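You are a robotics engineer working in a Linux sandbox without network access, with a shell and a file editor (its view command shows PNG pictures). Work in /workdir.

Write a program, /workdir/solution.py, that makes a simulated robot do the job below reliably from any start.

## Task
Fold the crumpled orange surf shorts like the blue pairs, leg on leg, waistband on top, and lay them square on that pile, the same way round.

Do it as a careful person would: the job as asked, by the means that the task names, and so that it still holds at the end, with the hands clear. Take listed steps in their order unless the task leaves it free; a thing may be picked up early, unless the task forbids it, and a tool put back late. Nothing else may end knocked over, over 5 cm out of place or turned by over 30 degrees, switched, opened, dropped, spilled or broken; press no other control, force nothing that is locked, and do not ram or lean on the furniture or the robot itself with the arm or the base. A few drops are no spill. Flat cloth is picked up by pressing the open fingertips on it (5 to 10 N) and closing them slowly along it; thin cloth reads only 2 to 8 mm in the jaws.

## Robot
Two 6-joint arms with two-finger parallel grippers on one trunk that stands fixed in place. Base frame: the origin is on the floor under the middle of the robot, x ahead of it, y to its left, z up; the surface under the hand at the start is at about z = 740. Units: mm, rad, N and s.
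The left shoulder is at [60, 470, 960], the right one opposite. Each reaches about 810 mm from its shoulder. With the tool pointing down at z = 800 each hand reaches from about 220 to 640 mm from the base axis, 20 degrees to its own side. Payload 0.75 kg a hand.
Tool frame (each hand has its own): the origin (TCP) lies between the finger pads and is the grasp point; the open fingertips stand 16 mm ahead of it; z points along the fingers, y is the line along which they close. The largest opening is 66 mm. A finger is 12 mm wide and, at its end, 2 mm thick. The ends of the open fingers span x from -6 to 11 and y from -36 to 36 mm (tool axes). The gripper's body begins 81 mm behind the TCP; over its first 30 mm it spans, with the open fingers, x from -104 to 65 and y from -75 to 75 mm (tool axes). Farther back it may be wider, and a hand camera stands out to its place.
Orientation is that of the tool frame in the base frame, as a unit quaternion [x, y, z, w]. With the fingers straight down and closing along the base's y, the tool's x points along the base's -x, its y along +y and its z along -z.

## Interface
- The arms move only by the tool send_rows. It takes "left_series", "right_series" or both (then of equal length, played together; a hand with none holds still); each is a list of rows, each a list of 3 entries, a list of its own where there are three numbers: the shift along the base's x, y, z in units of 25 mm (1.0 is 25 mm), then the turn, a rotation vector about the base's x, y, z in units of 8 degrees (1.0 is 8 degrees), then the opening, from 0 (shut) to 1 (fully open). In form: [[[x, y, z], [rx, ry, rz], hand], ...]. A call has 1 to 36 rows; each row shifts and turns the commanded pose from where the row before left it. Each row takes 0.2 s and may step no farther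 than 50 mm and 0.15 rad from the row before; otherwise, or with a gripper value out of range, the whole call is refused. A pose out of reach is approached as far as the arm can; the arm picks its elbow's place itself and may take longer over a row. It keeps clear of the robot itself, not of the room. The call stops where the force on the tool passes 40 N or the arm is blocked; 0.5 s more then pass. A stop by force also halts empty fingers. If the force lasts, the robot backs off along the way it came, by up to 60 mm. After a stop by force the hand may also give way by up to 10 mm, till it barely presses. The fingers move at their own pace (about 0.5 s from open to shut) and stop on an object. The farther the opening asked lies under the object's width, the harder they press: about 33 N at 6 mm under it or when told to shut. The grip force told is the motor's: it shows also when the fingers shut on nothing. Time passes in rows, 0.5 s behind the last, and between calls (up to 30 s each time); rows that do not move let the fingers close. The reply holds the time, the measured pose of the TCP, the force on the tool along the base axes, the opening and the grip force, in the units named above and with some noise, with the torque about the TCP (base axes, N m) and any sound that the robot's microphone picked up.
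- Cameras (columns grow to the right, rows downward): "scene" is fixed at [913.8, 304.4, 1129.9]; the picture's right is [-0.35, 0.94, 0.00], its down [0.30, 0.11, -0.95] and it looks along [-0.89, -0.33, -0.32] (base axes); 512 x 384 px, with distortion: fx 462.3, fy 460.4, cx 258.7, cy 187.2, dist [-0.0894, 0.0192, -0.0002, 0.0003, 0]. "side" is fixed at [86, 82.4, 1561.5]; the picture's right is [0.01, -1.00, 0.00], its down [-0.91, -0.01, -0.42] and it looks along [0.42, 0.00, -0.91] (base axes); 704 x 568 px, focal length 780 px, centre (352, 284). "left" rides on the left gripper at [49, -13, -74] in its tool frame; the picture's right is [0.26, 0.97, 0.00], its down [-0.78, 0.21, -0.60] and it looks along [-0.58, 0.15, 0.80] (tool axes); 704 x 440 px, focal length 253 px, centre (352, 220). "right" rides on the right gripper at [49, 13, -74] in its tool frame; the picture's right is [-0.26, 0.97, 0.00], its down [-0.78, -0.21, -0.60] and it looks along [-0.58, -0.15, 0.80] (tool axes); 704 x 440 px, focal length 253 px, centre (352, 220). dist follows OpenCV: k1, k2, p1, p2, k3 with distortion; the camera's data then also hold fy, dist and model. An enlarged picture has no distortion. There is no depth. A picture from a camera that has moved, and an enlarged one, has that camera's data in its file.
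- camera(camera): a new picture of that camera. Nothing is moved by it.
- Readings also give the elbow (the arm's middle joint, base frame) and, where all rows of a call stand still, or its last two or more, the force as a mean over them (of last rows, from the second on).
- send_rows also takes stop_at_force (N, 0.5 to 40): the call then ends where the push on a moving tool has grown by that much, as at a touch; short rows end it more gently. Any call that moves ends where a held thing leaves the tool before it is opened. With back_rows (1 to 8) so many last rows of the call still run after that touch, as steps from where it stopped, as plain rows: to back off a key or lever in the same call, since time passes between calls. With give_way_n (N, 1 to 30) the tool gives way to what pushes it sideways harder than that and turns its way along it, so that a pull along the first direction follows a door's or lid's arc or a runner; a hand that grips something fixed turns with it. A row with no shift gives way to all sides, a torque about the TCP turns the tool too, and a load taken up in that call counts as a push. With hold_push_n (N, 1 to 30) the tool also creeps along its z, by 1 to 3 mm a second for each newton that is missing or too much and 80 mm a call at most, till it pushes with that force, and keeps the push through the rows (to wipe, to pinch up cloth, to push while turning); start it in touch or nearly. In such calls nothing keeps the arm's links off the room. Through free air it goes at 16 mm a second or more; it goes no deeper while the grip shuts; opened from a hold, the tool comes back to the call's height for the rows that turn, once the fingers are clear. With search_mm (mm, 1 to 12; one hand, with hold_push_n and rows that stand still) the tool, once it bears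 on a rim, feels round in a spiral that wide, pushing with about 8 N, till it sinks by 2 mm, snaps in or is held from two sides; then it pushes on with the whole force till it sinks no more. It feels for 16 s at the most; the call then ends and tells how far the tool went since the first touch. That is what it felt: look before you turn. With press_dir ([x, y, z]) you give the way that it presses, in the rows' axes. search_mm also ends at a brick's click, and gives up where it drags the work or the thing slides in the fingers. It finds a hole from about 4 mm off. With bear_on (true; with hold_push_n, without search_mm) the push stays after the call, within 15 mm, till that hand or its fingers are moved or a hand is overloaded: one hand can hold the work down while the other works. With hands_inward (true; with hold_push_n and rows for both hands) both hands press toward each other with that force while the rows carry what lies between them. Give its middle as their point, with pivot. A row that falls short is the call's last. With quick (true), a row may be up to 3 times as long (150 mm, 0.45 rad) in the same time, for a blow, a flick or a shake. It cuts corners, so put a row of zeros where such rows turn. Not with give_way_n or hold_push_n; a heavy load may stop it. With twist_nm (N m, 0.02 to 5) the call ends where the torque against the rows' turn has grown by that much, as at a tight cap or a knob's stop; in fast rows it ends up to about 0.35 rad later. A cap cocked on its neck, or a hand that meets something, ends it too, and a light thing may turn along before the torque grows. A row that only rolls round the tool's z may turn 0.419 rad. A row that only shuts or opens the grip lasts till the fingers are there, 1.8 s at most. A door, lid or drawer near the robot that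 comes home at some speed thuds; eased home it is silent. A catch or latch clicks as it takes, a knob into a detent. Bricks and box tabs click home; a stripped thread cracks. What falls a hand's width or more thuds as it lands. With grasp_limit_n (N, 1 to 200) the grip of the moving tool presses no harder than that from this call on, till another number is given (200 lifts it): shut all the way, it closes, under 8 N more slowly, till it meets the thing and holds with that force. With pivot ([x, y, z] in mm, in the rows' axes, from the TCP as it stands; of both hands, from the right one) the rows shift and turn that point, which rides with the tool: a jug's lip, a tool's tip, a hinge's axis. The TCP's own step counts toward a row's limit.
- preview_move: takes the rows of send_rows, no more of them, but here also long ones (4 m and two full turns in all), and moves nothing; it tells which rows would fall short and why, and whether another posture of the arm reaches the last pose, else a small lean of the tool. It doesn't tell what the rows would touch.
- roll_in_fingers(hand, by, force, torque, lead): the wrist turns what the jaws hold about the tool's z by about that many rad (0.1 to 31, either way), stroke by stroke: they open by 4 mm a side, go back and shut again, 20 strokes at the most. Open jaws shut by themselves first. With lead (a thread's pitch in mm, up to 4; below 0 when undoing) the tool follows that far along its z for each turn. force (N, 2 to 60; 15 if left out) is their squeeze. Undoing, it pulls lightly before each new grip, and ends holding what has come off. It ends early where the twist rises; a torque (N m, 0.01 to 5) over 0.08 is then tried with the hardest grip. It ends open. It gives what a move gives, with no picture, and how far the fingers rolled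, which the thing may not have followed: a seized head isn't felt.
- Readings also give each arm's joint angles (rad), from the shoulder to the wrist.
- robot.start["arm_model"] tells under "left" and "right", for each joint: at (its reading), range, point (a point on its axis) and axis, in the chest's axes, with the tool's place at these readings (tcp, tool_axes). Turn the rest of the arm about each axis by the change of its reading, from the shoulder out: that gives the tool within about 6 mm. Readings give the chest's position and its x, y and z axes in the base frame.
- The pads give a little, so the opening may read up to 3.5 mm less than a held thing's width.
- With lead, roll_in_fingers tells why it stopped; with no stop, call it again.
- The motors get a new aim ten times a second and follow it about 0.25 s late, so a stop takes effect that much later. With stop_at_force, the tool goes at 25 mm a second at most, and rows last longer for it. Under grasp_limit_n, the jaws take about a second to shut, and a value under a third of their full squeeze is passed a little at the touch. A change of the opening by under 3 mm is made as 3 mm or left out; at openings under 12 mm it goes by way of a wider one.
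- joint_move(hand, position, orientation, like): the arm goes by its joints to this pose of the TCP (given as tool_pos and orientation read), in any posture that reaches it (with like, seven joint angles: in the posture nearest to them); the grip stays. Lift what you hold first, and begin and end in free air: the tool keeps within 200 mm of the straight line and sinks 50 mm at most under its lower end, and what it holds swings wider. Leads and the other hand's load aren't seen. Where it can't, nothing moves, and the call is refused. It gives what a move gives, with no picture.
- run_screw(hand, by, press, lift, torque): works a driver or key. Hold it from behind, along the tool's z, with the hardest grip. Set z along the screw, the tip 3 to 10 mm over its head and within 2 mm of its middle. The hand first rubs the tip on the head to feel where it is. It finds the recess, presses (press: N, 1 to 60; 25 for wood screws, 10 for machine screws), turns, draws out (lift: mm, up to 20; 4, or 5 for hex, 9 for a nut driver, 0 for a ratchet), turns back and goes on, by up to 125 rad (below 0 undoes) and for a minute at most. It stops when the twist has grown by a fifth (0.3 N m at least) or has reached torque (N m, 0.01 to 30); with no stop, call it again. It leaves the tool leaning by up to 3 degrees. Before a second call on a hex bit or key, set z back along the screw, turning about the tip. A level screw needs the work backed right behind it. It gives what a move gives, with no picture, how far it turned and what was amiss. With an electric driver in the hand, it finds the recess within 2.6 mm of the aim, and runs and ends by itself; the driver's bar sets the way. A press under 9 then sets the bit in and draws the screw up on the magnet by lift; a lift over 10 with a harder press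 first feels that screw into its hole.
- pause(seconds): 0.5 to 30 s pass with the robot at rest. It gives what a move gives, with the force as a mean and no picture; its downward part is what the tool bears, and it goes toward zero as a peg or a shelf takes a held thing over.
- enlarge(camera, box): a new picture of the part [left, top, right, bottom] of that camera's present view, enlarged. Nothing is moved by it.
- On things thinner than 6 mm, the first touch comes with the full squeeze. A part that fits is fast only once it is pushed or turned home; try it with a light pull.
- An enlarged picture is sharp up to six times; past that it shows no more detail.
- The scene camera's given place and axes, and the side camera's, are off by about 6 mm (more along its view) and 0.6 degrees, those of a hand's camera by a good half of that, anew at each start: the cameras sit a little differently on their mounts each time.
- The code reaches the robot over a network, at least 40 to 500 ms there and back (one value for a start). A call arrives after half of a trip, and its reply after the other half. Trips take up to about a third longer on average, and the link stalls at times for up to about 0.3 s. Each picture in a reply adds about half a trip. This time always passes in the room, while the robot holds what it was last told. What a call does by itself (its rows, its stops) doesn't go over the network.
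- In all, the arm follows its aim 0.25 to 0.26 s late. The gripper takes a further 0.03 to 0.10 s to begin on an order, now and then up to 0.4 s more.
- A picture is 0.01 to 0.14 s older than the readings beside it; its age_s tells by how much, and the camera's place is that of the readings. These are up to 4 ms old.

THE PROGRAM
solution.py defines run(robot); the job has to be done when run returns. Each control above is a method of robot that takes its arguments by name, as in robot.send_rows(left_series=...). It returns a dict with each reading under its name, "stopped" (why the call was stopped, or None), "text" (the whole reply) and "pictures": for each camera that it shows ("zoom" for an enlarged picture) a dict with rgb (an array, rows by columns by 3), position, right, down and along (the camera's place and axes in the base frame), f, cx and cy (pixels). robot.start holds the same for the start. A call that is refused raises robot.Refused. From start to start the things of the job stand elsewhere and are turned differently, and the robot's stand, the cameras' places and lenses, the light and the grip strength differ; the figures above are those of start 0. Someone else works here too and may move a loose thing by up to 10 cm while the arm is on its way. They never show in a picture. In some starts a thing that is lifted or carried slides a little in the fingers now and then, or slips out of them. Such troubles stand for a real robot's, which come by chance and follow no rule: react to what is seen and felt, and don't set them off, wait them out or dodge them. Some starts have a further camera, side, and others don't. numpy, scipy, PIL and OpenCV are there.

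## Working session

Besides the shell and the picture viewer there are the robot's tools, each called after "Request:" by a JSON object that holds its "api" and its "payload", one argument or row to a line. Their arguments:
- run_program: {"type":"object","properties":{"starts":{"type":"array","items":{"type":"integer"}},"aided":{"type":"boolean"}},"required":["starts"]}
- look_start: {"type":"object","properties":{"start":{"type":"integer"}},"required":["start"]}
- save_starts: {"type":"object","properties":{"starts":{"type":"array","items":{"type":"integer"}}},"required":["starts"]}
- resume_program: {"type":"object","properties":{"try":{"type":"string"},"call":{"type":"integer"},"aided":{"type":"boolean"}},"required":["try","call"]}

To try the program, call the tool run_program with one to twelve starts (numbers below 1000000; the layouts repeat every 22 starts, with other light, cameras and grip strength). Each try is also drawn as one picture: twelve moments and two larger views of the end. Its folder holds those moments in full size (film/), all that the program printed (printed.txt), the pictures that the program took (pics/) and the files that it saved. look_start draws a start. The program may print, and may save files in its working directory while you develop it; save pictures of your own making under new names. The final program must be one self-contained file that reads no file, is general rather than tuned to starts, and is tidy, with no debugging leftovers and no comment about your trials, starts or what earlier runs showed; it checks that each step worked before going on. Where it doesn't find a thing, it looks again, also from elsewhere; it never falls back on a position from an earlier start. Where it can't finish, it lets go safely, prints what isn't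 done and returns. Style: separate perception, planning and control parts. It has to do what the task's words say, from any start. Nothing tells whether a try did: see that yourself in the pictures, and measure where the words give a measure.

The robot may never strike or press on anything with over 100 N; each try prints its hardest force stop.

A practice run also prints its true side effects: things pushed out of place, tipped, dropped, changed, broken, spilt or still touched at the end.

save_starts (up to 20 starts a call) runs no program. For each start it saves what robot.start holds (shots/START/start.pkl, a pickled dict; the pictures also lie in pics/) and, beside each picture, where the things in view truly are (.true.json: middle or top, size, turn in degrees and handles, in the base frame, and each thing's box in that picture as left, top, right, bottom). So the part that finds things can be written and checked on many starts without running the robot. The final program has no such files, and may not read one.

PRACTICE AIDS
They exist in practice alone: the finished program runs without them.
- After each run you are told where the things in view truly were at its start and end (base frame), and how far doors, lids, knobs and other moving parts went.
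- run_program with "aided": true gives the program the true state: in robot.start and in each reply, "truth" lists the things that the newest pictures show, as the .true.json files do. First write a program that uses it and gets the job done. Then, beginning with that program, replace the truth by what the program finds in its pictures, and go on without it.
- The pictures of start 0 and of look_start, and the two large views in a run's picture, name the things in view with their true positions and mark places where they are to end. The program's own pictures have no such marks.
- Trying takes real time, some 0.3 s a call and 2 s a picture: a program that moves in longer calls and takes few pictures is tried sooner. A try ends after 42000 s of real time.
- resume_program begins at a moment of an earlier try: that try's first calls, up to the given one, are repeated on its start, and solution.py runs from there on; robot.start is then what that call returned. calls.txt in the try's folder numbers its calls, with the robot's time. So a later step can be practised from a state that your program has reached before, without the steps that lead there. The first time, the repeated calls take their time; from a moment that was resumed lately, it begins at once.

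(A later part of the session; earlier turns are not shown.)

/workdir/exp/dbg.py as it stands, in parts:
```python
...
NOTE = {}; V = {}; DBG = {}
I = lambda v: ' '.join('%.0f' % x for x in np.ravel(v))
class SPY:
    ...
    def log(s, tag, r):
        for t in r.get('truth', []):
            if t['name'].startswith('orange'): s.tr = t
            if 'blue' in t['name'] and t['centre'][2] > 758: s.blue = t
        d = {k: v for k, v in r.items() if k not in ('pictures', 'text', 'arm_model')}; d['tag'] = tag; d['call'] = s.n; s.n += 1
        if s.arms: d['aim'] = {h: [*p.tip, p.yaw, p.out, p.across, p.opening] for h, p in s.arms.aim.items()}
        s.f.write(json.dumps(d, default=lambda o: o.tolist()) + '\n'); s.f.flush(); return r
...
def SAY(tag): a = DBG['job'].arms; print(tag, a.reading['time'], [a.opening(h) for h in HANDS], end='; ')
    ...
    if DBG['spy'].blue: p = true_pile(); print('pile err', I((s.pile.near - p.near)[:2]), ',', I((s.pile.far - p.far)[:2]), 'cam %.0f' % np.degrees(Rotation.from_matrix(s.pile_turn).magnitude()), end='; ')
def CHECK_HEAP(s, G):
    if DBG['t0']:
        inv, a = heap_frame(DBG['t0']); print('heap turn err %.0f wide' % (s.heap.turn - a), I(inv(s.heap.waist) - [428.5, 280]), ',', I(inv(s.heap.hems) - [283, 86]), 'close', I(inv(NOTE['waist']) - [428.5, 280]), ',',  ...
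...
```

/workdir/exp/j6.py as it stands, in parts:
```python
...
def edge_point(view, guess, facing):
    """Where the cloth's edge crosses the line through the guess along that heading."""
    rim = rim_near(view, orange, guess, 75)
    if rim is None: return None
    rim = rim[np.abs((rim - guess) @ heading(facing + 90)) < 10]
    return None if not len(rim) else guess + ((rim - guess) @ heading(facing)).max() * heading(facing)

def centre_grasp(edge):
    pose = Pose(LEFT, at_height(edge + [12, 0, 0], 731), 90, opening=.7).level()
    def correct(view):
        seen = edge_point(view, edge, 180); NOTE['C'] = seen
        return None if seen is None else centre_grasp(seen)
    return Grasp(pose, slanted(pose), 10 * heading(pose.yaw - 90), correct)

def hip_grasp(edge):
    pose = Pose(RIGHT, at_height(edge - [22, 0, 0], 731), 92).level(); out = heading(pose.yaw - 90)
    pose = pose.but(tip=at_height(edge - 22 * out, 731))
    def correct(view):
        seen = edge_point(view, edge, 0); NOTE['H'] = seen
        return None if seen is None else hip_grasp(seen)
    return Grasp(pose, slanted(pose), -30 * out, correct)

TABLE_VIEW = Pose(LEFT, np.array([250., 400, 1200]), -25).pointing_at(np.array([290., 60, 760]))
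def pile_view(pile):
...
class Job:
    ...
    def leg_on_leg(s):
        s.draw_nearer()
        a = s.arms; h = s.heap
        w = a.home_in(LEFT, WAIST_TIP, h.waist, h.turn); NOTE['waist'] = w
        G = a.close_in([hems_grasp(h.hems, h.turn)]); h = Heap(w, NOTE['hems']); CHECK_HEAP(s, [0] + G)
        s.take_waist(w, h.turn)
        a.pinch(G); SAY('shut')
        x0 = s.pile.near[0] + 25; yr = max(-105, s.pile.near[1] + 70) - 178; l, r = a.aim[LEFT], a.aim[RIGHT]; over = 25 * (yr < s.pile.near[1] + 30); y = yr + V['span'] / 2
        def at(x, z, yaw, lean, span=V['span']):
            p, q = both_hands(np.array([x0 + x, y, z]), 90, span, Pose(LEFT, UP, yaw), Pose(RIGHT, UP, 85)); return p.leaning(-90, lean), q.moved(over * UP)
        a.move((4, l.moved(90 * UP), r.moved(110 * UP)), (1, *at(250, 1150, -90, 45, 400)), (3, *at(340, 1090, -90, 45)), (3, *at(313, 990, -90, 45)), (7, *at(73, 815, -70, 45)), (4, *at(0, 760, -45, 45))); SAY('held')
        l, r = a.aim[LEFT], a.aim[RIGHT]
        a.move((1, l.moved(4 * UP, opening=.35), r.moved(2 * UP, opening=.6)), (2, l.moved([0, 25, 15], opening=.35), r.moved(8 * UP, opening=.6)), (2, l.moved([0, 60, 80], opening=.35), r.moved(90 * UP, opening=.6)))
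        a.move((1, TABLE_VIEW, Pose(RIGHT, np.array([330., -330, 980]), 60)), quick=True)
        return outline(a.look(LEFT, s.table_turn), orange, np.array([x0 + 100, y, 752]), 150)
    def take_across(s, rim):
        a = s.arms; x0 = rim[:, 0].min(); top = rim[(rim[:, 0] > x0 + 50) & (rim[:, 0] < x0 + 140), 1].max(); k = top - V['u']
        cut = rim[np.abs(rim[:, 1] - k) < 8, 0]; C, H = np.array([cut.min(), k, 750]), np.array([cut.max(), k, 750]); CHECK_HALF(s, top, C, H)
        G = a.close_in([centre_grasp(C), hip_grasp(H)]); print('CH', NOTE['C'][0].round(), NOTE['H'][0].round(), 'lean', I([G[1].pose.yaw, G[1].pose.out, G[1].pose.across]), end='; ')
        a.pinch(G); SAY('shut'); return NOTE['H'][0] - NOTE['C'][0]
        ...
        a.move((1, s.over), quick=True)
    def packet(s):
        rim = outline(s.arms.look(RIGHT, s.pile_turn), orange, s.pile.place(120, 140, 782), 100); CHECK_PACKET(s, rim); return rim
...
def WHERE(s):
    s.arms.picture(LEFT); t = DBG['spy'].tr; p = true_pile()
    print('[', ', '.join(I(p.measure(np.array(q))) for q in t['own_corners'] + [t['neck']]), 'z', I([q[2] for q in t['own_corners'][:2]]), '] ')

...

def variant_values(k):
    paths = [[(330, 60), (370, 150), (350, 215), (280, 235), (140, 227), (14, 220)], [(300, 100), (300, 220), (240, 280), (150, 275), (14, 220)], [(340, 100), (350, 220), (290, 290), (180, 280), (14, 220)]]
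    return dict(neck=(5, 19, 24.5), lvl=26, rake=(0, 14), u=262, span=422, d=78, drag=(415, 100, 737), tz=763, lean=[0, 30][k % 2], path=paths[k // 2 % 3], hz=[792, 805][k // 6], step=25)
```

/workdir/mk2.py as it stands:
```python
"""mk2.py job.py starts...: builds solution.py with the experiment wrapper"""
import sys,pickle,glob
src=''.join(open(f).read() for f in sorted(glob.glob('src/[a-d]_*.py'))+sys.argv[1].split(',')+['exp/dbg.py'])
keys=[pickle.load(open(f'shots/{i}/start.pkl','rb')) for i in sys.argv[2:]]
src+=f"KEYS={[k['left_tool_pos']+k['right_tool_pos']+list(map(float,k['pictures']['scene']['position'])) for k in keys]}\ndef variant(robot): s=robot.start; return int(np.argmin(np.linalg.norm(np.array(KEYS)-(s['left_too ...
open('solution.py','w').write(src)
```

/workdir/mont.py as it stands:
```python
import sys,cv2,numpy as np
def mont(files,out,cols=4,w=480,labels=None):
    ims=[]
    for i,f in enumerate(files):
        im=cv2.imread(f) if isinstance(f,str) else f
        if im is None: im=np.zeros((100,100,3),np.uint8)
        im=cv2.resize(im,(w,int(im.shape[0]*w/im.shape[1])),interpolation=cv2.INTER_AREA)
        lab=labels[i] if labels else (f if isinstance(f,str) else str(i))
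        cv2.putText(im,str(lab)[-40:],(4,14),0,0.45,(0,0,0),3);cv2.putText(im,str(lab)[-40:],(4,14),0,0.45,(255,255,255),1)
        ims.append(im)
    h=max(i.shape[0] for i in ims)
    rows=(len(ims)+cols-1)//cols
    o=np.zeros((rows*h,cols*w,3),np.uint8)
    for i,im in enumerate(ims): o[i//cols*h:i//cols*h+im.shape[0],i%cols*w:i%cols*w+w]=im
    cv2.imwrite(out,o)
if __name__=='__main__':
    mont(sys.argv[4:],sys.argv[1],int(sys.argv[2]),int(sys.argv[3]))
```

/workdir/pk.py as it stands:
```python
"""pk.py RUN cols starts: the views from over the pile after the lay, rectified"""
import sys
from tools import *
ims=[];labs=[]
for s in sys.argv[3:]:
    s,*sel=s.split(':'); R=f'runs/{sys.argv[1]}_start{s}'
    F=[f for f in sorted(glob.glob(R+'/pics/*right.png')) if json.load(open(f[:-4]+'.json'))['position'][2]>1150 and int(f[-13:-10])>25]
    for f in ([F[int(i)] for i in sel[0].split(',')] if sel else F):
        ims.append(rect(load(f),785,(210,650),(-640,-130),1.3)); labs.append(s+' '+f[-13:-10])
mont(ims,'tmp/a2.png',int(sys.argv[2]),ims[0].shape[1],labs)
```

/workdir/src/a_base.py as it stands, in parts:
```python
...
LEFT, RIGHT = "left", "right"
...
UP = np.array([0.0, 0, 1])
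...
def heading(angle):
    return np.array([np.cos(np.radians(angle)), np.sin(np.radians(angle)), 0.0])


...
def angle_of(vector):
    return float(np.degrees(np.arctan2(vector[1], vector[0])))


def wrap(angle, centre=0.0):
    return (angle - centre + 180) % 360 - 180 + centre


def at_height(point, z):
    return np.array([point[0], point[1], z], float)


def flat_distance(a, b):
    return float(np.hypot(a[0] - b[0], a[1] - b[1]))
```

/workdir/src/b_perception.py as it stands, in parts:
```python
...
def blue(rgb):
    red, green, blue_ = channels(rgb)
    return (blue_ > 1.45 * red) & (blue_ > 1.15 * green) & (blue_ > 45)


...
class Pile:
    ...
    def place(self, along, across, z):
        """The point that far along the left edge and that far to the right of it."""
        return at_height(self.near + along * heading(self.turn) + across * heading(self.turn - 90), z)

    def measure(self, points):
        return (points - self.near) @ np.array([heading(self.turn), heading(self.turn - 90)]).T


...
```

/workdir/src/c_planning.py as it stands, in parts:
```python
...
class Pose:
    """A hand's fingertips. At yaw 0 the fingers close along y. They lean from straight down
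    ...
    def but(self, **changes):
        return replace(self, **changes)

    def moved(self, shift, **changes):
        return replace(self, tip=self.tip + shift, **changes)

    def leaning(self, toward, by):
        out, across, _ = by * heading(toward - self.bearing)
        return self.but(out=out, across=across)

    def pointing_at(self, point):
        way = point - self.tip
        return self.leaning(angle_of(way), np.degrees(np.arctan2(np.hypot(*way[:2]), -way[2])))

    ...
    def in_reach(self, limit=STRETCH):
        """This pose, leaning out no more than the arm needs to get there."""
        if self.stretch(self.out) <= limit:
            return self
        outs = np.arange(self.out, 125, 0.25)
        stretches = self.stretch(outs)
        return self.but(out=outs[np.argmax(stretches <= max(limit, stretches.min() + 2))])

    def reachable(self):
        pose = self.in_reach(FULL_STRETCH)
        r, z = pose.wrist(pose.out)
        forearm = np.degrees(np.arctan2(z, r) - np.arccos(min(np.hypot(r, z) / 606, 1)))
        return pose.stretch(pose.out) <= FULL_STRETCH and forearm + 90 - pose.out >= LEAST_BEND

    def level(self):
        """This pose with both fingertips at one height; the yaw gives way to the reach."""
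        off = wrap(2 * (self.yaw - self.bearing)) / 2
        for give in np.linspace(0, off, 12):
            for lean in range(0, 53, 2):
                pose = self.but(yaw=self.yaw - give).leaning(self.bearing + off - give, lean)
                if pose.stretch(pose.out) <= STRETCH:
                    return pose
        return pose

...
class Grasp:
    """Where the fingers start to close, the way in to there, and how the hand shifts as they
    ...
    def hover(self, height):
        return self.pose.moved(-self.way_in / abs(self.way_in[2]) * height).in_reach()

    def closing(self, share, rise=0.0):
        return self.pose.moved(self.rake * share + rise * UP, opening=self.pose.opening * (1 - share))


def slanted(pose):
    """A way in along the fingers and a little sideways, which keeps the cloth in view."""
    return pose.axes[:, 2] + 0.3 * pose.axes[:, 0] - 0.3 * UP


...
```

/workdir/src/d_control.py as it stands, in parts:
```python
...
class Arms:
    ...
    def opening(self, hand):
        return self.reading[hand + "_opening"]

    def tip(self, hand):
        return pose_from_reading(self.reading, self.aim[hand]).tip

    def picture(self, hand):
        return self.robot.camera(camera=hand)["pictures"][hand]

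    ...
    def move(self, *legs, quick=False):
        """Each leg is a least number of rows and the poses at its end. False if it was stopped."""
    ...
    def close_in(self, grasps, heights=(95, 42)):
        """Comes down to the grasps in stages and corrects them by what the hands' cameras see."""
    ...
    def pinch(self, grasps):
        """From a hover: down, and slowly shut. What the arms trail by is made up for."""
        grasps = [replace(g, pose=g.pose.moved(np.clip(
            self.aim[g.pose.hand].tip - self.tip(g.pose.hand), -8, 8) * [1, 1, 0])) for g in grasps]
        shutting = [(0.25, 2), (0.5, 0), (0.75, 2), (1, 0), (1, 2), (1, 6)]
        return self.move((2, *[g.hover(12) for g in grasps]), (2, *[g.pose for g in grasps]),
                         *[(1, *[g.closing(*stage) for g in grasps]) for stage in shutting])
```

View /workdir/tmp/a2.png

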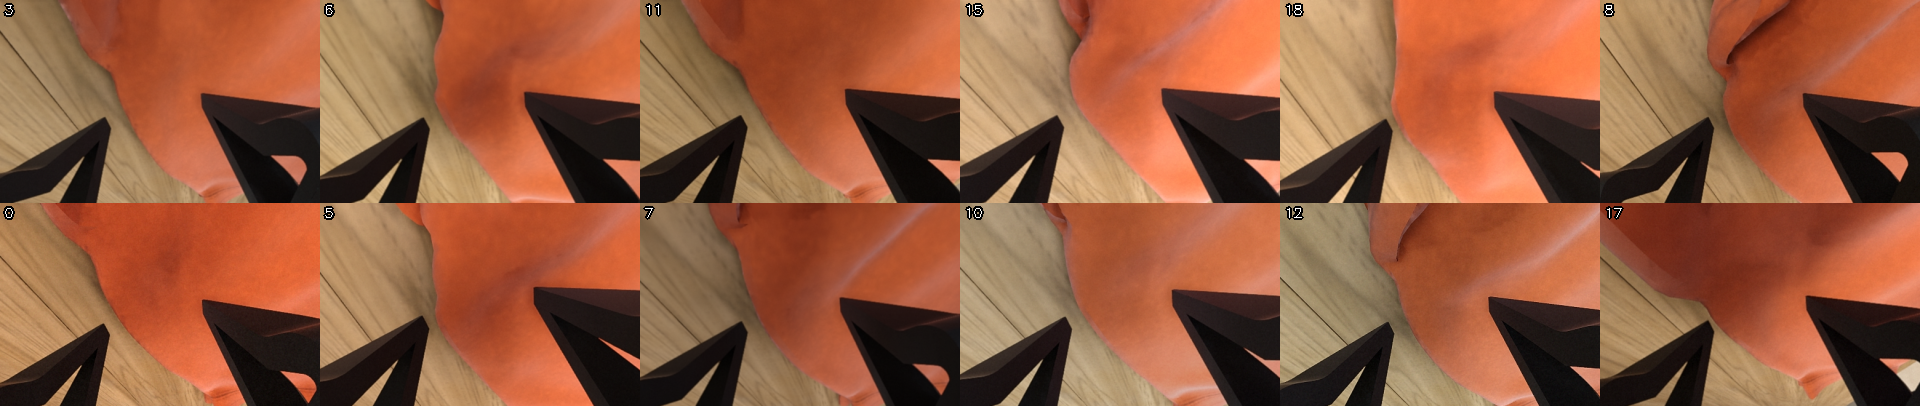

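```bash
cd /workdir && python - <<'E'
p=open('src/c_planning.py').read()
p=p.replace('''    def level(self):
        """This pose with both fingertips at one height; the yaw gives way to the reach."""
        off = wrap(2 * (self.yaw - self.bearing)) / 2
        for give in np.linspace(0, off, 12):
            for lean in range(0, 53, 2):
                pose = self.but(yaw=self.yaw - give).leaning(self.bearing + off - give, lean)
''','''    def level(self, roll=0.0):
        """This pose with both fingertips at one height, or the right one lower by `roll`. It
        leans along the pads to get there, and the yaw gives way to the reach."""
        off = wrap(2 * (self.yaw - self.bearing)) / 2
        for give in np.linspace(0, off, 12):
            for lean in range(0, 53, 2):
                yaw = self.yaw - give
                way = lean * heading(self.bearing + off - give) + roll * heading(yaw + 90)
                pose = self.but(yaw=yaw).leaning(angle_of(way), np.linalg.norm(way))
''')
open('src/c_planning.py','w').write(p)
s=open('exp/j6.py').read()
s=s.replace("(3, *at(340, 1090, -90, 45)), (3, *at(313, 990, -90, 45)), (7, *at(73, 815, -70, 45))","(3, *at(385, 1085, -90, 45)), (3, *at(350, 1000, -90, 45)), (8, *at(85, 815, -70, 45))")
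i=s.index("def hip_grasp(edge):"); j=s.index("TABLE_VIEW =")
s=s[:i]+'''PINCHES = dict(A=(0, 731, 22, 30, 0, 6), B=(6, 731, 22, 30, 0, 6), C=(0, 720, 22, 30, 0, 6), D=(0, 729, 48, 15, 0, 6), E=(12, 729, 22, 30, 20, 6), F=(3, 726, 22, 33, 0, 14))
def hip_grasp(edge, kind):
    roll, z, inset, rake, _, _ = PINCHES[kind]
    pose = Pose(RIGHT, at_height(edge - [inset, 0, 0], z), 92).level(roll); out = heading(pose.yaw - 90)
    pose = pose.but(tip=at_height(edge - inset * out, z))
    def correct(view):
        seen = edge_point(view, edge, 0); NOTE['H'] = seen
        return None if seen is None else hip_grasp(seen, kind)
    return Grasp(pose, slanted(pose), -rake * out, correct)

def pinch_as(a, g, kind):
    _, _, _, _, pre, n = PINCHES[kind]; lag = np.clip(a.aim[RIGHT].tip - a.tip(RIGHT), -8, 8) * [1, 1, 0]; g = replace(g, pose=g.pose.moved(lag))
    legs = [(2, g.hover(12)), (2, g.pose)]
    if pre: g = replace(g, pose=g.pose.moved(pre * g.rake / np.linalg.norm(g.rake))); legs.append((2, g.pose))
    a.move(*legs, *[(1, g.closing(min(1, (i + 1) / (n - 2)), 2 * (1 - i % 2))) for i in range(n)], (1, g.closing(1, 2)), (1, g.closing(1, 0))); return g

'''+s[j:]
i=s.index("        G = a.close_in([centre_grasp(C), hip_grasp(H)])"); j=s.index("    def packet(s):")
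s=s[:i]+'''        a.pinch(a.close_in([centre_grasp(C)])); C = NOTE['C']; print('C', C[0].round(), a.opening(LEFT)); corners = lambda: np.array(DBG['spy'].tr['own_corners'])
        for kind in V['trials'] + 'B':
            G = a.close_in([hip_grasp(H, kind)]); H = NOTE['H']; c0 = corners(); g = pinch_as(a, G[0], kind); s.trials = getattr(s, 'trials', 0) + 1
            if s.trials > len(V['trials']): break
            o = a.opening(RIGHT); r = a.aim[RIGHT]; d = flat_distance(r.tip, a.aim[LEFT].tip) - 4; up = r.moved([np.sqrt(d * d - 95 ** 2) - d - 4, 0, 105])
            a.move((4, up.leaning(90, 30)), (2, up.leaning(90, 55)), (3, up.but(out=0, across=0).in_reach())); a.picture(RIGHT); NOTE.setdefault('pics', []).append(DBG['spy'].n); c1 = corners()
            print(kind, 'H', H[0].round(), o, a.opening(RIGHT), 'moved O', I(np.linalg.norm(c1 - c0, axis=1)[:2]), 'W', I(np.linalg.norm(c1 - c0, axis=1)[2:]), end='; ')
            back = r.moved(25 * UP); a.move((4, back), (3, back.moved([33, 0, -6], opening=1)), (2, back.moved([40, 0, 50], opening=1)))
        SAY('shut'); return H[0] - C[0]
    def lay(s, width):
        a = s.arms; d = width - V['d']; l, r = a.aim[LEFT], a.aim[RIGHT]; P = s.pile; x = P.near[0] + 50
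        def hands(c, alpha, roll=0):
            while not Pose(LEFT, c, 0).reachable(): c = c + [0, 2, 0]
            return Pose(LEFT, c, alpha, opening=0), Pose(RIGHT, c + d * heading(alpha - 90), alpha + r.yaw - 90, opening=0).leaning(alpha + 90, roll)
        at = lambda y, z, alpha=90: hands(np.array([x, y, z]), alpha)
        a.move((5, *hands(at_height(l.tip + [10, 30, 0], 860), 90)), (5, *at(50, 985)), (2, *at(60, 975))); SAY('hang'); WHERE(s)
        z = V['hz']; t = P.turn; k = V['roll']; y1 = P.near[1]
        a.move((2, *at(35, 950)), (6, *at(-100, 890)), (3, *at((y1 - 100) / 2, z + 25, 85)), (4, *hands(P.place(62, -25, z + 10), t + 72)), *[(2, *hands(P.place(62, -10, z), t + al, k * max(0, 1 - al / 45))) for al in (60, 48, 36, 24)],
               (2, *hands(P.place(54, -5, (z + 800) / 2), t + 10, k * .8)), (2, *hands(P.place(40, -5, 800), t + V['end'], k))); SAY('down')
        l, r = a.aim[LEFT], a.aim[RIGHT]; print('c', I(P.measure(l.tip)), 'h', I(P.measure(r.tip)), end='; ')
        a.move((2, l.moved([0, 3, 0], opening=.35)), (2, l.moved([-15, 45, 25], opening=.35)), (2, l.moved([-20, 130, 80], opening=.35)))
        a.move((1, Pose(LEFT, P.place(0, -230, 1130), -25).pointing_at(P.place(60, 60, 770))), quick=True); WHERE(s)
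        h = r.but(tip=P.place(14, 222, 792)); right = heading(P.turn - 90)
        a.move((3, h), (2, h.moved(8 * right, opening=.4)), (2, h.moved(35 * right + 10 * UP, opening=.4)), (2, h.moved(65 * right + 60 * UP, opening=.4)))
        a.move((1, s.over), quick=True)
'''+s[j:]
i=s.index("def variant_values(k):")
s=s[:i]+'''def variant_values(k):
    return dict(neck=(5, 19, 24.5), lvl=26, rake=(0, 14), u=262, span=422, d=78, drag=(415, 100, 737), tz=763, trials=('ABCDEF' * 3)[k % 6:][:4] if k < 6 else ('FEDCBA' * 3)[k % 6:][:4] if k < 9 else '', roll=[45, 0, 45][k % 3], hz=[825, 845][k % 2], end=[0, -6][k // 2 % 2])
'''
open('exp/j7.py','w').write(s)
E
python mk2.py exp/j7.py 0 3 5 6 7 8 10 11 12 15 17 18 && sed -i 's/if was<6 and s.s\[.left_opening.\]>6:/if was<6 and s.s["left_opening"]>6:/' dry4.py && python dry4.py 0 3 5 6 7 8 10 11 12 15 17 18 2>&1 | grep -E "PLAN|Error|==|line" | cut -c1-200; python dry4.py 0 | cut -c1-400
```

```text
== start 0
  PLAN 55 left reach 588 q4 [ 0.  0.  0.  0.  0.  0. -0.] q5 -1.0 17.0 q6 67.0 69.0
== start 3
== start 5
  PLAN 55 left reach 585 q4 [-0. -0. -0. -0.  0.  0.  0.] q5 -6.0 12.0 q6 60.0 63.0
== start 6
  PLAN 55 left reach 586 q4 [ 0.  0.  0.  0. -0. -0. -0.] q5 -4.0 13.0 q6 61.0 63.0
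== start 7
  PLAN 55 left reach 588 q4 [-0. -0. -0. -0. -0. -0.  0.] q5 -0.0 17.0 q6 66.0 69.0
== start 8
  PLAN 55 left reach 586 q4 [-0. -0. -0. -0.  0.  0.  0.] q5 -4.0 13.0 q6 67.0 69.0
== start 10
  PLAN 55 left reach 586 q4 [-0. -0. -0. -0.  0.  0.  0.] q5 -5.0 13.0 q6 60.0 63.0
== start 11
  PLAN 55 left reach 586 q4 [-0. -0. -0. -0.  0.  0.  0.] q5 -5.0 12.0 q6 60.0 63.0
== start 12
  PLAN 55 left reach 585 q4 [ 0.  0.  0.  0. -0. -0. -0.] q5 -7.0 11.0 q6 67.0 69.0
== start 15
  PLAN 35 left reach 587 q4 [ 0.  0.  0.  0.  0. -0. -0.] q5 -3.0 15.0 q6 66.0 69.0
== start 17
== start 18
  PLAN 35 left reach 585 q4 [-0. -0. -0. -0.  0.  0.  0.] q5 -7.0 11.0 q6 60.0 63.0

== start 0
variant 0; pile err -0 4 , -1 -0 cam 2; heap turn err -0 wide 8 -3 , 5 -3 close 8 -3 , -4 -1 lean 7 -9; | d 19 (0 0 1) 5 shut 37.0 [5, 5]; held 44.7 [5, 5]; dO 0 dW 0; top err 3 CH 297 565 -109; C 292.0 5
A H 557.0 5 5 moved O 0 0 W 0 0; B H 557.0 5 5 moved O 0 0 W 0 0; C H 557.0 5 5 moved O 0 0 W 0 0; D H 557.0 5 5 moved O 0 0 W 0 0; shut 112.5 [5, 5]; hang 115.6 [5, 5]; [ -290 -259, -290 -259, -290 -259, -290 -259, 31 -404 z 0 0 ] 
down 122.4 [5, 5]; c 40 -5 h 40 182; 
  PLAN 55 left reach 588 q4 [ 0.  0.  0.  0.  0.  0. -0.] q5 -1.0 17.0 q6 67.0 69.0
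[ 183 297, 183 297, 263 168, 263 168, 266 -17 z 782 782 ] 

seen -18 268 -21 298 | O0 183 297, O1 183 297, W2 263 168, W3 263 168, N 266 -17 top 825 t 130.4; cpu 1.5
```

```bash
cd /workdir && sed -i "s/print('c', I(P.measure(l.tip)), 'h', I(P.measure(r.tip)), end='; ')/l = l.but(out=0); print('c', I(P.measure(a.tip(LEFT))), 'h', I(P.measure(a.tip(RIGHT))), end='; ')/" exp/j7.py && python - <<'E'
s=open('/workdir/exp/dbg.py').read()
s=s.replace("""            if 'blue' in t['name'] and t['centre'][2] > 758: s.blue = t""","""            if 'blue' in t['name'] and t['centre'][2] > 758:
                if s.blue and flat_distance(s.blue['centre'], t['centre']) + abs(s.blue['yaw'] - t['yaw']) > 3: print('PILE MOVED', s.n, I(np.subtract(t['centre'], s.blue['centre'])[:2]), end='; ')
                s.blue = t""")
s=s.replace("""def CHECK_HEAP(s, G):
    if DBG['t0']:""","""def CHECK_HEAP(s, G):
    if DBG['t0'] and V.get('heap'):""")
open('/workdir/exp/dbg.py','w').write(s)
E
python mk2.py exp/j7.py 0 3 5 6 7 8 10 11 12 15 17 18 && python dry4.py 0 5 12 17 2>&1 | grep -E "PLAN|Error|==|line" | cut -c1-200
```

```text
== start 0
== start 5
== start 12
== start 17
```

Request:
{"api": "run_program", "payload": {
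  "starts": [0,3,5,6,7,8,10,11,12,15,17,18],
  "aided": true
}}

```text
start 0: the program ran to its end; ended at 141 s after 103 calls; force stops 0; side effects: none; picture: runs/020_start0/film.png
truly, at the start (base frame, mm): orange surf shorts middle [443.0, 123.0, 767.0], its own corners (two of the hem, then the upper outer ends) [[492.0, 92.0, 741.0], [467.0, 214.0, 741.0], [479.0, 158.0, 753.0], [531.0, 136.0, 741.0]], the middle of its top edge [446.0, 265.0, 773.0], 24% lying open; folded blue shorts middle [436.0, -410.0, 764.0], turned -89.0 degrees; folded blue shorts middle [428.0, -413.0, 748.0], turned -91.0 degrees
truly, at the end (base frame, mm): orange surf shorts middle [363.0, -351.0, 780.0], its own corners (two of the hem, then the upper outer ends) [[449.0, -433.0, 774.0], [484.0, -432.0, 779.0], [512.0, -412.0, 777.0], [513.0, -411.0, 810.0]], the middle of its top edge [494.0, -245.0, 803.0], 27% lying open
variant 0; pile err -1 1 , -2 -0 cam 6; | d 19 (1 2 3) 4.0 shut 44.3 [4.0, 5.8]; held 52.1 [3.8, 3.8]; dO 43 dW 13; top err 11 CH 284 554 -91; C 274.0 7.4
A H 548.0 5.8 5.1 moved O 2 4 W 33 43; B H 535.0 5.8 4.6 moved O 4 10 W 30 27; C H 530.0 8.5 6.1 moved O 5 2 W 53 52; D H 518.0 0.0 0.0 moved O 1 0 W 15 17; shut 122.0 [3.5, 8.5]; hang 125.3 [3.5, 7.2]; [ 253 -252, 247 -264, 223 -358, 220 -406, 61 -395 z 779 743 ] 
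down 132.2 [3.5, 6.2]; c 29 -2 h 40 168; [ 173 165, 209 168, 239 151, 241 150, 240 -23 z 774 778 ] 

seen -41 249 -41 258 | O0 152 182, O1 187 181, W2 215 162, W3 216 161, N 200 -5 top 818 t 140.3;

start 3: the program ran to its end; ended at 121 s after 100 calls; force stops 1, the hardest at 40 N; side effects: none; picture: runs/020_start3/film.png
truly, at the start (base frame, mm): orange surf shorts middle [474.0, 66.0, 767.0], its own corners (two of the hem, then the upper outer ends) [[513.0, 24.0, 741.0], [522.0, 148.0, 741.0], [519.0, 90.0, 753.0], [562.0, 54.0, 741.0]], the middle of its top edge [516.0, 203.0, 773.0], 24% lying open; folded blue shorts middle [436.0, -360.0, 764.0], turned -89.0 degrees; folded blue shorts middle [428.0, -363.0, 748.0], turned -91.0 degrees
truly, at the end (base frame, mm): orange surf shorts middle [370.0, -274.0, 777.0], its own corners (two of the hem, then the upper outer ends) [[451.0, -377.0, 774.0], [491.0, -363.0, 780.0], [531.0, -293.0, 776.0], [526.0, -296.0, 812.0]], the middle of its top edge [487.0, -133.0, 757.0], 28% lying open
variant 1; pile err -4 18 , 3 11 cam 2; | d 19 (-0 2 2) 5.3 shut 36.4 [5.3, 5.3]; held 43.8 [4.8, 3.9]; dO 24 dW 20; top err 1 CH 298 575 -95; C 285.0 8.7
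B H 559.0 6.2 3.1 moved O 28 13 W 2 6; C H 548.0 5.9 3.4 moved O 3 3 W 19 31; D H 541.0 8.4 7.6 moved O 19 16 W 70 69; !83 t=93.1 stopped in row 5 (right  the force on the tool passed its limit at 40 N (the readings are from after; E H 549.0 64.7 66.1 moved O 1 0 W 0 0; shut 104.9 [3.4, 7.0]; hang 107.9 [3.4, 6.4]; [ 270 -192, 271 -220, 206 -291, 206 -336, 43 -323 z 799 762 ] 
down 114.0 [3.4, 5.0]; c 54 -8 h 45 173; [ 174 152, 215 139, 259 66, 257 68, 218 -95 z 774 779 ] 

seen -60 261 -67 246 | O0 154 176, O1 194 162, W2 235 93, W3 230 96, N 194 -68 top 819 t 121.3;

start 5: the program ran to its end; ended at 148 s after 108 calls; force stops 0; side effects: none; picture: runs/020_start5/film.png
truly, at the start (base frame, mm): orange surf shorts middle [480.0, 6.0, 767.0], its own corners (two of the hem, then the upper outer ends) [[526.0, -30.0, 741.0], [514.0, 94.0, 741.0], [520.0, 37.0, 753.0], [570.0, 9.0, 741.0]], the middle of its top edge [499.0, 147.0, 773.0], 24% lying open; folded blue shorts middle [436.0, -410.0, 764.0], turned -89.0 degrees; folded blue shorts middle [428.0, -413.0, 748.0], turned -91.0 degrees
truly, at the end (base frame, mm): orange surf shorts middle [350.0, -326.0, 776.0], its own corners (two of the hem, then the upper outer ends) [[442.0, -401.0, 777.0], [476.0, -390.0, 779.0], [507.0, -357.0, 778.0], [502.0, -359.0, 808.0]], the middle of its top edge [463.0, -193.0, 764.0], 26% lying open
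variant 2; pile err -4 12 , 1 5 cam 2; | d 19 (-4 0 -1) 4.3 shut 47.1 [4.3, 4.6]; held 54.8 [3.8, 3.8]; dO 36 dW 11; top err 11 CH 276 550 -95; C 274.0 4.1
C H 543.0 6.4 5.5 moved O 11 11 W 11 16; D H 540.0 10.4 8.4 moved O 37 48 W 54 49; E H 532.0 7.8 7.0 moved O 16 7 W 19 17; !90 t=119.4 right hand out of reach, row 14 (row 14: the arm would meet the other arm; short by 2.0 mm and 0.14 ; F H 491.0 6.4 3.8 moved O 23 10 W 81 85; !92 t=120.7 right hand out of reach, row 1 (row 1: the arm would meet the other arm; short by 22.0 mm and 0.035 ; !93 t=121.6 right hand out of reach, row 1 (row 1: the arm would meet the other arm; short by 37.0 mm and 0.052 ; shut 129.1 [4.1, 8.1]; hang 132.5 [4.1, 6.1]; [ 252 -236, 243 -245, 203 -361, 200 -393, 43 -409 z 800 761 ] 
down 139.6 [3.8, 5.8]; c 39 -9 h 27 136; [ 157 131, 194 123, 234 95, 229 96, 227 -75 z 778 780 ] 

seen -48 230 -59 237 | O0 145 150, O1 179 139, W2 211 107, W3 206 109, N 170 -58 top 816 t 147.5;

start 6: the program ran to its end; ended at 172 s after 121 calls; force stops 0; side effects: none; picture: runs/020_start6/film.png
truly, at the start (base frame, mm): orange surf shorts middle [447.0, 39.0, 767.0], its own corners (two of the hem, then the upper outer ends) [[496.0, 9.0, 741.0], [471.0, 130.0, 741.0], [483.0, 74.0, 753.0], [535.0, 52.0, 741.0]], the middle of its top edge [450.0, 181.0, 773.0], 24% lying open
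truly, at the end (base frame, mm): orange surf shorts middle [323.0, -327.0, 772.0], its own corners (two of the hem, then the upper outer ends) [[413.0, -403.0, 776.0], [468.0, -369.0, 774.0], [464.0, -371.0, 784.0], [461.0, -379.0, 808.0]], the middle of its top edge [442.0, -206.0, 774.0], 26% lying open
variant 3; pile err -12 10 , 1 10 cam 5; | d 19 (-4 1 -2) 3.8 shut 60.1 [3.8, 6.6]; held 68.0 [3.5, 3.8]; dO 30 dW 11; top err 16 CH 282 551 -82; C 269.0 4.9
D H 534.0 4.5 4.5 moved O 25 24 W 36 35; E H 527.0 8.8 2.8 moved O 42 12 W 1 1; F H 495.0 6.3 4.9 moved O 16 4 W 40 48; A H 491.0 6.6 5.6 moved O 22 4 W 50 31; shut 151.8 [4.5, 7.7]; hang 155.0 [4.5, 5.9]; [ 231 -271, 229 -296, 201 -341, 213 -375, 58 -404 z 821 748 ] 
down 162.3 [4.5, 5.6]; c 41 -8 h 29 129; [ 125 131, 189 110, 185 110, 179 113, 216 -57 z 776 774 ] 

seen -59 195 -68 354 | O0 116 151, O1 172 118, W2 168 120, W3 165 128, N 149 -45 top 816 t 171.2;

start 7: the program ran to its end; ended at 145 s after 107 calls; force stops 0; side effects: none; picture: runs/020_start7/film.png
truly, at the start (base frame, mm): orange surf shorts middle [488.0, 18.0, 767.0], its own corners (two of the hem, then the upper outer ends) [[536.0, -14.0, 741.0], [515.0, 108.0, 741.0], [525.0, 51.0, 753.0], [576.0, 28.0, 741.0]], the middle of its top edge [496.0, 160.0, 773.0], 24% lying open; folded blue shorts middle [436.0, -410.0, 764.0], turned -89.0 degrees; folded blue shorts middle [428.0, -413.0, 748.0], turned -91.0 degrees
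truly, at the end (base frame, mm): orange surf shorts middle [349.0, -320.0, 775.0], its own corners (two of the hem, then the upper outer ends) [[418.0, -452.0, 781.0], [457.0, -426.0, 785.0], [519.0, -282.0, 781.0], [506.0, -282.0, 809.0]], the middle of its top edge [425.0, -148.0, 766.0], 28% lying open
variant 4; pile err 9 2 , 7 -6 cam 4; | d 19 (4 1 11) 7.2 shut 44.9 [3.0, 6.0]; held 52.6 [2.9, 5.6]; dO 34 dW 21; top err 18 CH 276 548 -102; C 286.0 7.5
E H 547.0 6.5 5.3 moved O 36 37 W 1 6; F H 509.0 4.0 3.9 moved O 15 14 W 88 90; A H 511.0 6.2 5.0 moved O 17 12 W 4 3; B H 501.0 7.0 4.2 moved O 30 13 W 77 61; !91 t=118.8 right hand out of reach, row 1 (row 1: the arm would meet the other arm; short by 23.0 mm and 0.017 ; !92 t=119.7 right hand out of reach, row 1 (row 1: the arm would meet the other arm; short by 37.0 mm and 0.017 ; shut 127.0 [6.2, 5.5]; hang 130.3 [3.7, 4.8]; [ 266 -297, 269 -317, 179 -332, 173 -383, 21 -390 z 851 814 ] 
down 136.8 [3.5, 4.8]; c 42 -10 h 45 120; [ 138 156, 183 135, 267 -9, 257 -21, 180 -156 z 779 785 ] 

seen -59 236 -102 236 | O0 120 200, O1 160 175, W2 224 32, W3 211 32, N 133 -104 top 820 t 144.9;

start 8: the program ran to its end; ended at 126 s after 99 calls; force stops 0; side effects: none; picture: runs/020_start8/film.png
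truly, at the start (base frame, mm): orange surf shorts middle [451.0, 93.0, 767.0], its own corners (two of the hem, then the upper outer ends) [[491.0, 52.0, 741.0], [497.0, 176.0, 741.0], [495.0, 118.0, 753.0], [539.0, 84.0, 741.0]], the middle of its top edge [489.0, 231.0, 773.0], 24% lying open; folded blue shorts middle [436.0, -410.0, 764.0], turned -89.0 degrees; folded blue shorts middle [428.0, -413.0, 748.0], turned -91.0 degrees
truly, at the end (base frame, mm): orange surf shorts middle [381.0, -318.0, 778.0], its own corners (two of the hem, then the upper outer ends) [[473.0, -424.0, 785.0], [501.0, -399.0, 785.0], [540.0, -359.0, 778.0], [534.0, -354.0, 807.0]], the middle of its top edge [506.0, -188.0, 761.0], 27% lying open
variant 5; pile err 6 14 , 10 4 cam 2; | d 19 (3 2 1) 6.1 shut 35.0 [6.1, 6.8]; held 42.6 [3.1, 6.5]; dO 33 dW 20; top err 2 CH 264 541 -111; C 281.0 7.8
F H 551.0 7.1 3.1 moved O 16 13 W 9 12; A H 539.0 7.1 3.7 moved O 7 10 W 31 39; B H 546.0 6.1 3.4 moved O 7 10 W 6 3; C H 536.0 3.7 3.4 moved O 5 11 W 30 42; shut 108.7 [7.1, 6.1]; hang 111.7 [5.4, 3.7]; [ 276 -225, 267 -262, 243 -312, 236 -360, 69 -334 z 805 768 ] 
down 118.4 [3.7, 3.7]; c 40 -10 h 40 165; [ 194 148, 227 124, 269 84, 264 78, 243 -89 z 785 785 ] 

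seen -60 270 -55 237 | O0 176 173, O1 204 149, W2 244 109, W3 238 104, N 213 -62 top 815 t 125.8;

start 10: the program ran to its end; ended at 156 s after 98 calls; force stops 0; side effects: none; picture: runs/020_start10/film.png
truly, at the start (base frame, mm): orange surf shorts middle [464.0, 24.0, 767.0], its own corners (two of the hem, then the upper outer ends) [[505.0, -16.0, 741.0], [507.0, 108.0, 741.0], [507.0, 51.0, 753.0], [553.0, 18.0, 741.0]], the middle of its top edge [498.0, 163.0, 773.0], 24% lying open
truly, at the end (base frame, mm): orange surf shorts middle [357.0, -367.0, 782.0], its own corners (two of the hem, then the upper outer ends) [[475.0, -414.0, 773.0], [498.0, -415.0, 774.0], [486.0, -432.0, 777.0], [505.0, -421.0, 807.0]], the middle of its top edge [474.0, -257.0, 800.0], 25% lying open
variant 6; pile err 7 0 , 4 -6 cam 2; | d 19 (2 1 6) 4.0 shut 48.3 [4.0, 6.4]; held 56.2 [3.2, 5.0]; dO 28 dW 18; top err 16 CH 280 551 -98; C 284.0 3.6
F H 553.0 8.6 4.8 moved O 6 5 W 24 29; E H 535.0 7.0 4.0 moved O 48 47 W 12 7; D H 542.0 7.6 6.8 moved O 3 5 W 102 97; C H 520.0 7.8 6.4 moved O 4 2 W 12 11; shut 135.3 [3.6, 7.0]; hang 138.6 [3.4, 6.0]; [ 243 -241, 240 -264, 252 -314, 246 -364, 87 -354 z 773 751 ] 
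down 145.9 [3.6, 6.0]; c 41 -13 h 24 136; [ 194 140, 219 141, 204 149, 230 138, 239 -31 z 773 774 ] 

seen -58 227 -33 264 | O0 178 162, O1 201 164, W2 189 180, W3 208 170, N 180 5 top 817 t 154.9;

start 11: the program ran to its end; ended at 129 s after 100 calls; force stops 0; side effects: none; picture: runs/020_start11/film.png
truly, at the start (base frame, mm): orange surf shorts middle [469.0, 63.0, 767.0], its own corners (two of the hem, then the upper outer ends) [[505.0, 19.0, 741.0], [520.0, 143.0, 741.0], [514.0, 85.0, 753.0], [556.0, 48.0, 741.0]], the middle of its top edge [516.0, 198.0, 773.0], 24% lying open; folded blue shorts middle [436.0, -410.0, 764.0], turned -89.0 degrees; folded blue shorts middle [428.0, -413.0, 748.0], turned -91.0 degrees
truly, at the end (base frame, mm): orange surf shorts middle [368.0, -344.0, 781.0], its own corners (two of the hem, then the upper outer ends) [[364.0, -498.0, 781.0], [459.0, -440.0, 777.0], [527.0, -379.0, 776.0], [525.0, -376.0, 809.0]], the middle of its top edge [495.0, -204.0, 760.0], 27% lying open
variant 7; pile err 0 7 , 2 2 cam 2; | d 19 (1 -1 -1) 3.8 shut 38.3 [3.8, 8.7]; held 45.9 [3.4, 3.4]; dO 33 dW 11; top err 1 CH 299 573 -106; C 289.0 9.5
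E H 562.0 7.6 4.9 moved O 39 42 W 3 5; D H 540.0 6.8 6.5 moved O 35 60 W 30 37; C H 538.0 8.0 5.7 moved O 7 19 W 29 20; B H 534.0 8.0 4.2 moved O 39 11 W 29 22; shut 111.8 [9.5, 12.2]; hang 114.8 [8.7, 4.6]; [ 261 -226, 267 -235, 217 -369, 206 -410, 43 -414 z 882 774 ] 
down 121.5 [3.4, 4.9]; c 40 -6 h 27 152; [ 70 208, 173 165, 248 113, 246 109, 240 -66 z 786 784 ] 

seen -58 253 -45 257 | O0 65 245, O1 161 189, W2 231 129, W3 229 126, N 202 -46 top 816 t 128.8;

start 12: the program ran to its end; ended at 150 s after 102 calls; force stops 0; side effects: none; picture: runs/020_start12/film.png
truly, at the start (base frame, mm): orange surf shorts middle [491.0, 3.0, 767.0], its own corners (two of the hem, then the upper outer ends) [[534.0, -34.0, 741.0], [529.0, 90.0, 741.0], [532.0, 32.0, 753.0], [580.0, 2.0, 741.0]], the middle of its top edge [517.0, 144.0, 773.0], 24% lying open; folded blue shorts middle [436.0, -410.0, 764.0], turned -89.0 degrees; folded blue shorts middle [428.0, -413.0, 748.0], turned -91.0 degrees
truly, at the end (base frame, mm): orange surf shorts middle [383.0, -354.0, 784.0], its own corners (two of the hem, then the upper outer ends) [[409.0, -453.0, 773.0], [463.0, -467.0, 781.0], [557.0, -385.0, 774.0], [551.0, -383.0, 810.0]], the middle of its top edge [520.0, -214.0, 775.0], 27% lying open
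variant 8; pile err 12 10 , 13 -6 cam 2; | d 19 (4 0 7) 3.2 | d 28 (4 1 10) 4.1 shut 50.8 [4.1, 6.4]; held 58.4 [3.9, 6.2]; dO 59 dW 22; top err -6 CH 274 555 -108; C 272.0 6.9
D H 556.0 6.4 4.6 moved O 9 25 W 78 70; C H 531.0 6.7 4.6 moved O 10 3 W 12 11; B H 520.0 7.6 6.4 moved O 16 6 W 2 2; A H 524.0 8.7 7.6 moved O 17 13 W 6 7; shut 131.2 [6.2, 7.4]; hang 134.4 [3.2, 6.2]; [ 268 -195, 292 -217, 249 -297, 243 -360, 74 -330 z 849 811 ] 
down 141.4 [3.0, 5.1]; c 36 -3 h 39 156; [ 130 175, 180 193, 288 120, 287 117, 272 -53 z 774 784 ] 

seen -41 284 -34 275 | O0 111 201, O1 165 216, W2 260 136, W3 254 134, N 226 -36 top 819 t 150.0;

start 15: the program ran to its end; ended at 77 s after 65 calls; force stops 0; side effects: none; picture: runs/020_start15/film.png
truly, at the start (base frame, mm): orange surf shorts middle [465.0, 72.0, 767.0], its own corners (two of the hem, then the upper outer ends) [[511.0, 37.0, 741.0], [497.0, 160.0, 741.0], [504.0, 103.0, 753.0], [554.0, 77.0, 741.0]], the middle of its top edge [481.0, 213.0, 773.0], 24% lying open; folded blue shorts middle [436.0, -410.0, 764.0], turned -89.0 degrees; folded blue shorts middle [428.0, -413.0, 748.0], turned -91.0 degrees
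truly, at the end (base frame, mm): orange surf shorts middle [386.0, -329.0, 779.0], its own corners (two of the hem, then the upper outer ends) [[466.0, -451.0, 782.0], [506.0, -434.0, 783.0], [548.0, -359.0, 778.0], [543.0, -349.0, 810.0]], the middle of its top edge [505.0, -191.0, 761.0], 28% lying open
variant 9; pile err 6 4 , 7 -2 cam 2; | d 19 (3 2 5) 7.6 shut 35.1 [3.4, 7.0]; held 42.7 [3.2, 5.6]; dO 36 dW 23; top err 19 CH 278 548 -99; C 290.0 6.0
shut 59.3 [5.6, 6.0]; hang 62.3 [4.0, 5.0]; [ 285 -230, 289 -240, 195 -401, 168 -424, 28 -363 z 815 766 ] 
down 69.0 [4.0, 3.2]; c 44 -8 h 39 179; [ 187 178, 229 161, 272 85, 270 74, 231 -84 z 782 784 ] 

seen -44 272 -56 248 | O0 168 200, O1 209 184, W2 252 109, W3 247 99, N 212 -59 top 817 t 76.5;

start 17: the program ran to its end; ended at 105 s after 73 calls; force stops 0; side effects: none; picture: runs/020_start17/film.png
truly, at the start (base frame, mm): orange surf shorts middle [437.0, 127.0, 767.0], its own corners (two of the hem, then the upper outer ends) [[483.0, 91.0, 741.0], [472.0, 215.0, 741.0], [477.0, 157.0, 753.0], [526.0, 129.0, 741.0]], the middle of its top edge [457.0, 268.0, 773.0], 24% lying open; folded blue shorts middle [436.0, -310.0, 764.0], turned -89.0 degrees; folded blue shorts middle [428.0, -313.0, 748.0], turned -91.0 degrees
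truly, at the end (base frame, mm): orange surf shorts middle [389.0, -133.0, 767.0], its own corners (two of the hem, then the upper outer ends) [[457.0, -327.0, 786.0], [425.0, -144.0, 746.0], [504.0, 71.0, 747.0], [522.0, -229.0, 799.0]], the middle of its top edge [477.0, -53.0, 768.0], 37% lying open
variant 10; pile err 5 1 , 1 -4 cam 2; | d 19 (-0 0 0) 4.0 shut 55.7 [4.0, 8.4]; held 63.7 [3.4, 3.7]; dO 37 dW 12; top err 3 CH 326 608 -81; C 300.0 4.7
shut 85.4 [3.7, 7.4]; hang 88.6 [3.7, 2.5]; [ 279 -162, 128 -38, 174 -319, 181 -337, 18 -296 z 795 758 ] 
down 95.4 [3.7, 2.5]; c 41 -11 h 20 197; [ 165 170, 132 -8, 215 -225, 233 69, 187 -108 z 786 746 ] 

seen -59 236 -205 231 | O0 160 176, O1 131 -8, W2 214 -221, W3 226 79, N 184 -98 top 817 t 104.0;

start 18: the program ran to its end; ended at 110 s after 79 calls; force stops 0; side effects: none; picture: runs/020_start18/film.png
truly, at the start (base frame, mm): orange surf shorts middle [476.0, 23.0, 767.0], its own corners (two of the hem, then the upper outer ends) [[518.0, -17.0, 741.0], [519.0, 108.0, 741.0], [519.0, 50.0, 753.0], [565.0, 17.0, 741.0]], the middle of its top edge [509.0, 162.0, 773.0], 24% lying open; folded blue shorts middle [436.0, -410.0, 764.0], turned -89.0 degrees; folded blue shorts middle [428.0, -413.0, 748.0], turned -91.0 degrees
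truly, at the end (base frame, mm): orange surf shorts middle [378.0, -257.0, 769.0], its own corners (two of the hem, then the upper outer ends) [[447.0, -421.0, 785.0], [314.0, -190.0, 745.0], [555.0, -218.0, 750.0], [509.0, -354.0, 796.0]], the middle of its top edge [484.0, -177.0, 786.0], 34% lying open
variant 11; pile err -10 12 , 3 10 cam 5; | d 19 (1 -1 1) 4.3 shut 61.4 [4.3, 4.3]; held 69.1 [4.3, 3.9]; dO 36 dW 4; top err 9 CH 283 563 -90; C 270.0 7.0
shut 90.6 [6.6, 2.7]; hang 93.8 [4.7, 2.7]; [ 268 -258, 22 -160, 168 -379, 173 -427, 20 -400 z 779 752 ] 
down 101.2 [4.3, 2.3]; c 41 -6 h 19 192; [ 151 165, 24 -65, 268 -29, 218 99, 201 -80 z 785 744 ] 

seen -58 244 -170 217 | O0 150 170, O1 21 -64, W2 261 -31, W3 213 104, N 191 -74 top 804 t 109.9;
```

```bash
cd /workdir && python - <<'E'
from tools import *
import re
ims=[];labs=[]
for s in (0,3,5,6,7,8,10,11,12):
    R=f'runs/020_start{s}'; L=[json.loads(l) for l in open(R+'/log.jsonl')]; F=sorted(glob.glob(R+'/pics/*right.png')); n=0; kinds=re.findall(r'([A-F]) H \d',open(R+'/printed.txt').read()); k=0; op=66
    for d in L:
        op=d.get('right_opening',op) if d['tag']=='move' else op
        if d['tag']=='cam right':
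            n+=1
            if op<15: ims.append(cv2.imread(F[n])[0:400,60:660]); labs.append(f'{s} {kinds[k]}{k}'); k+=1
    while k<4: ims.append(np.zeros((400,600,3),np.uint8)); labs.append(''); k+=1
mont(ims,'tmp/m1.png',8,240,labs)
E
python pk.py 020 4 0 8 12 15
```

```text
(no output)
```

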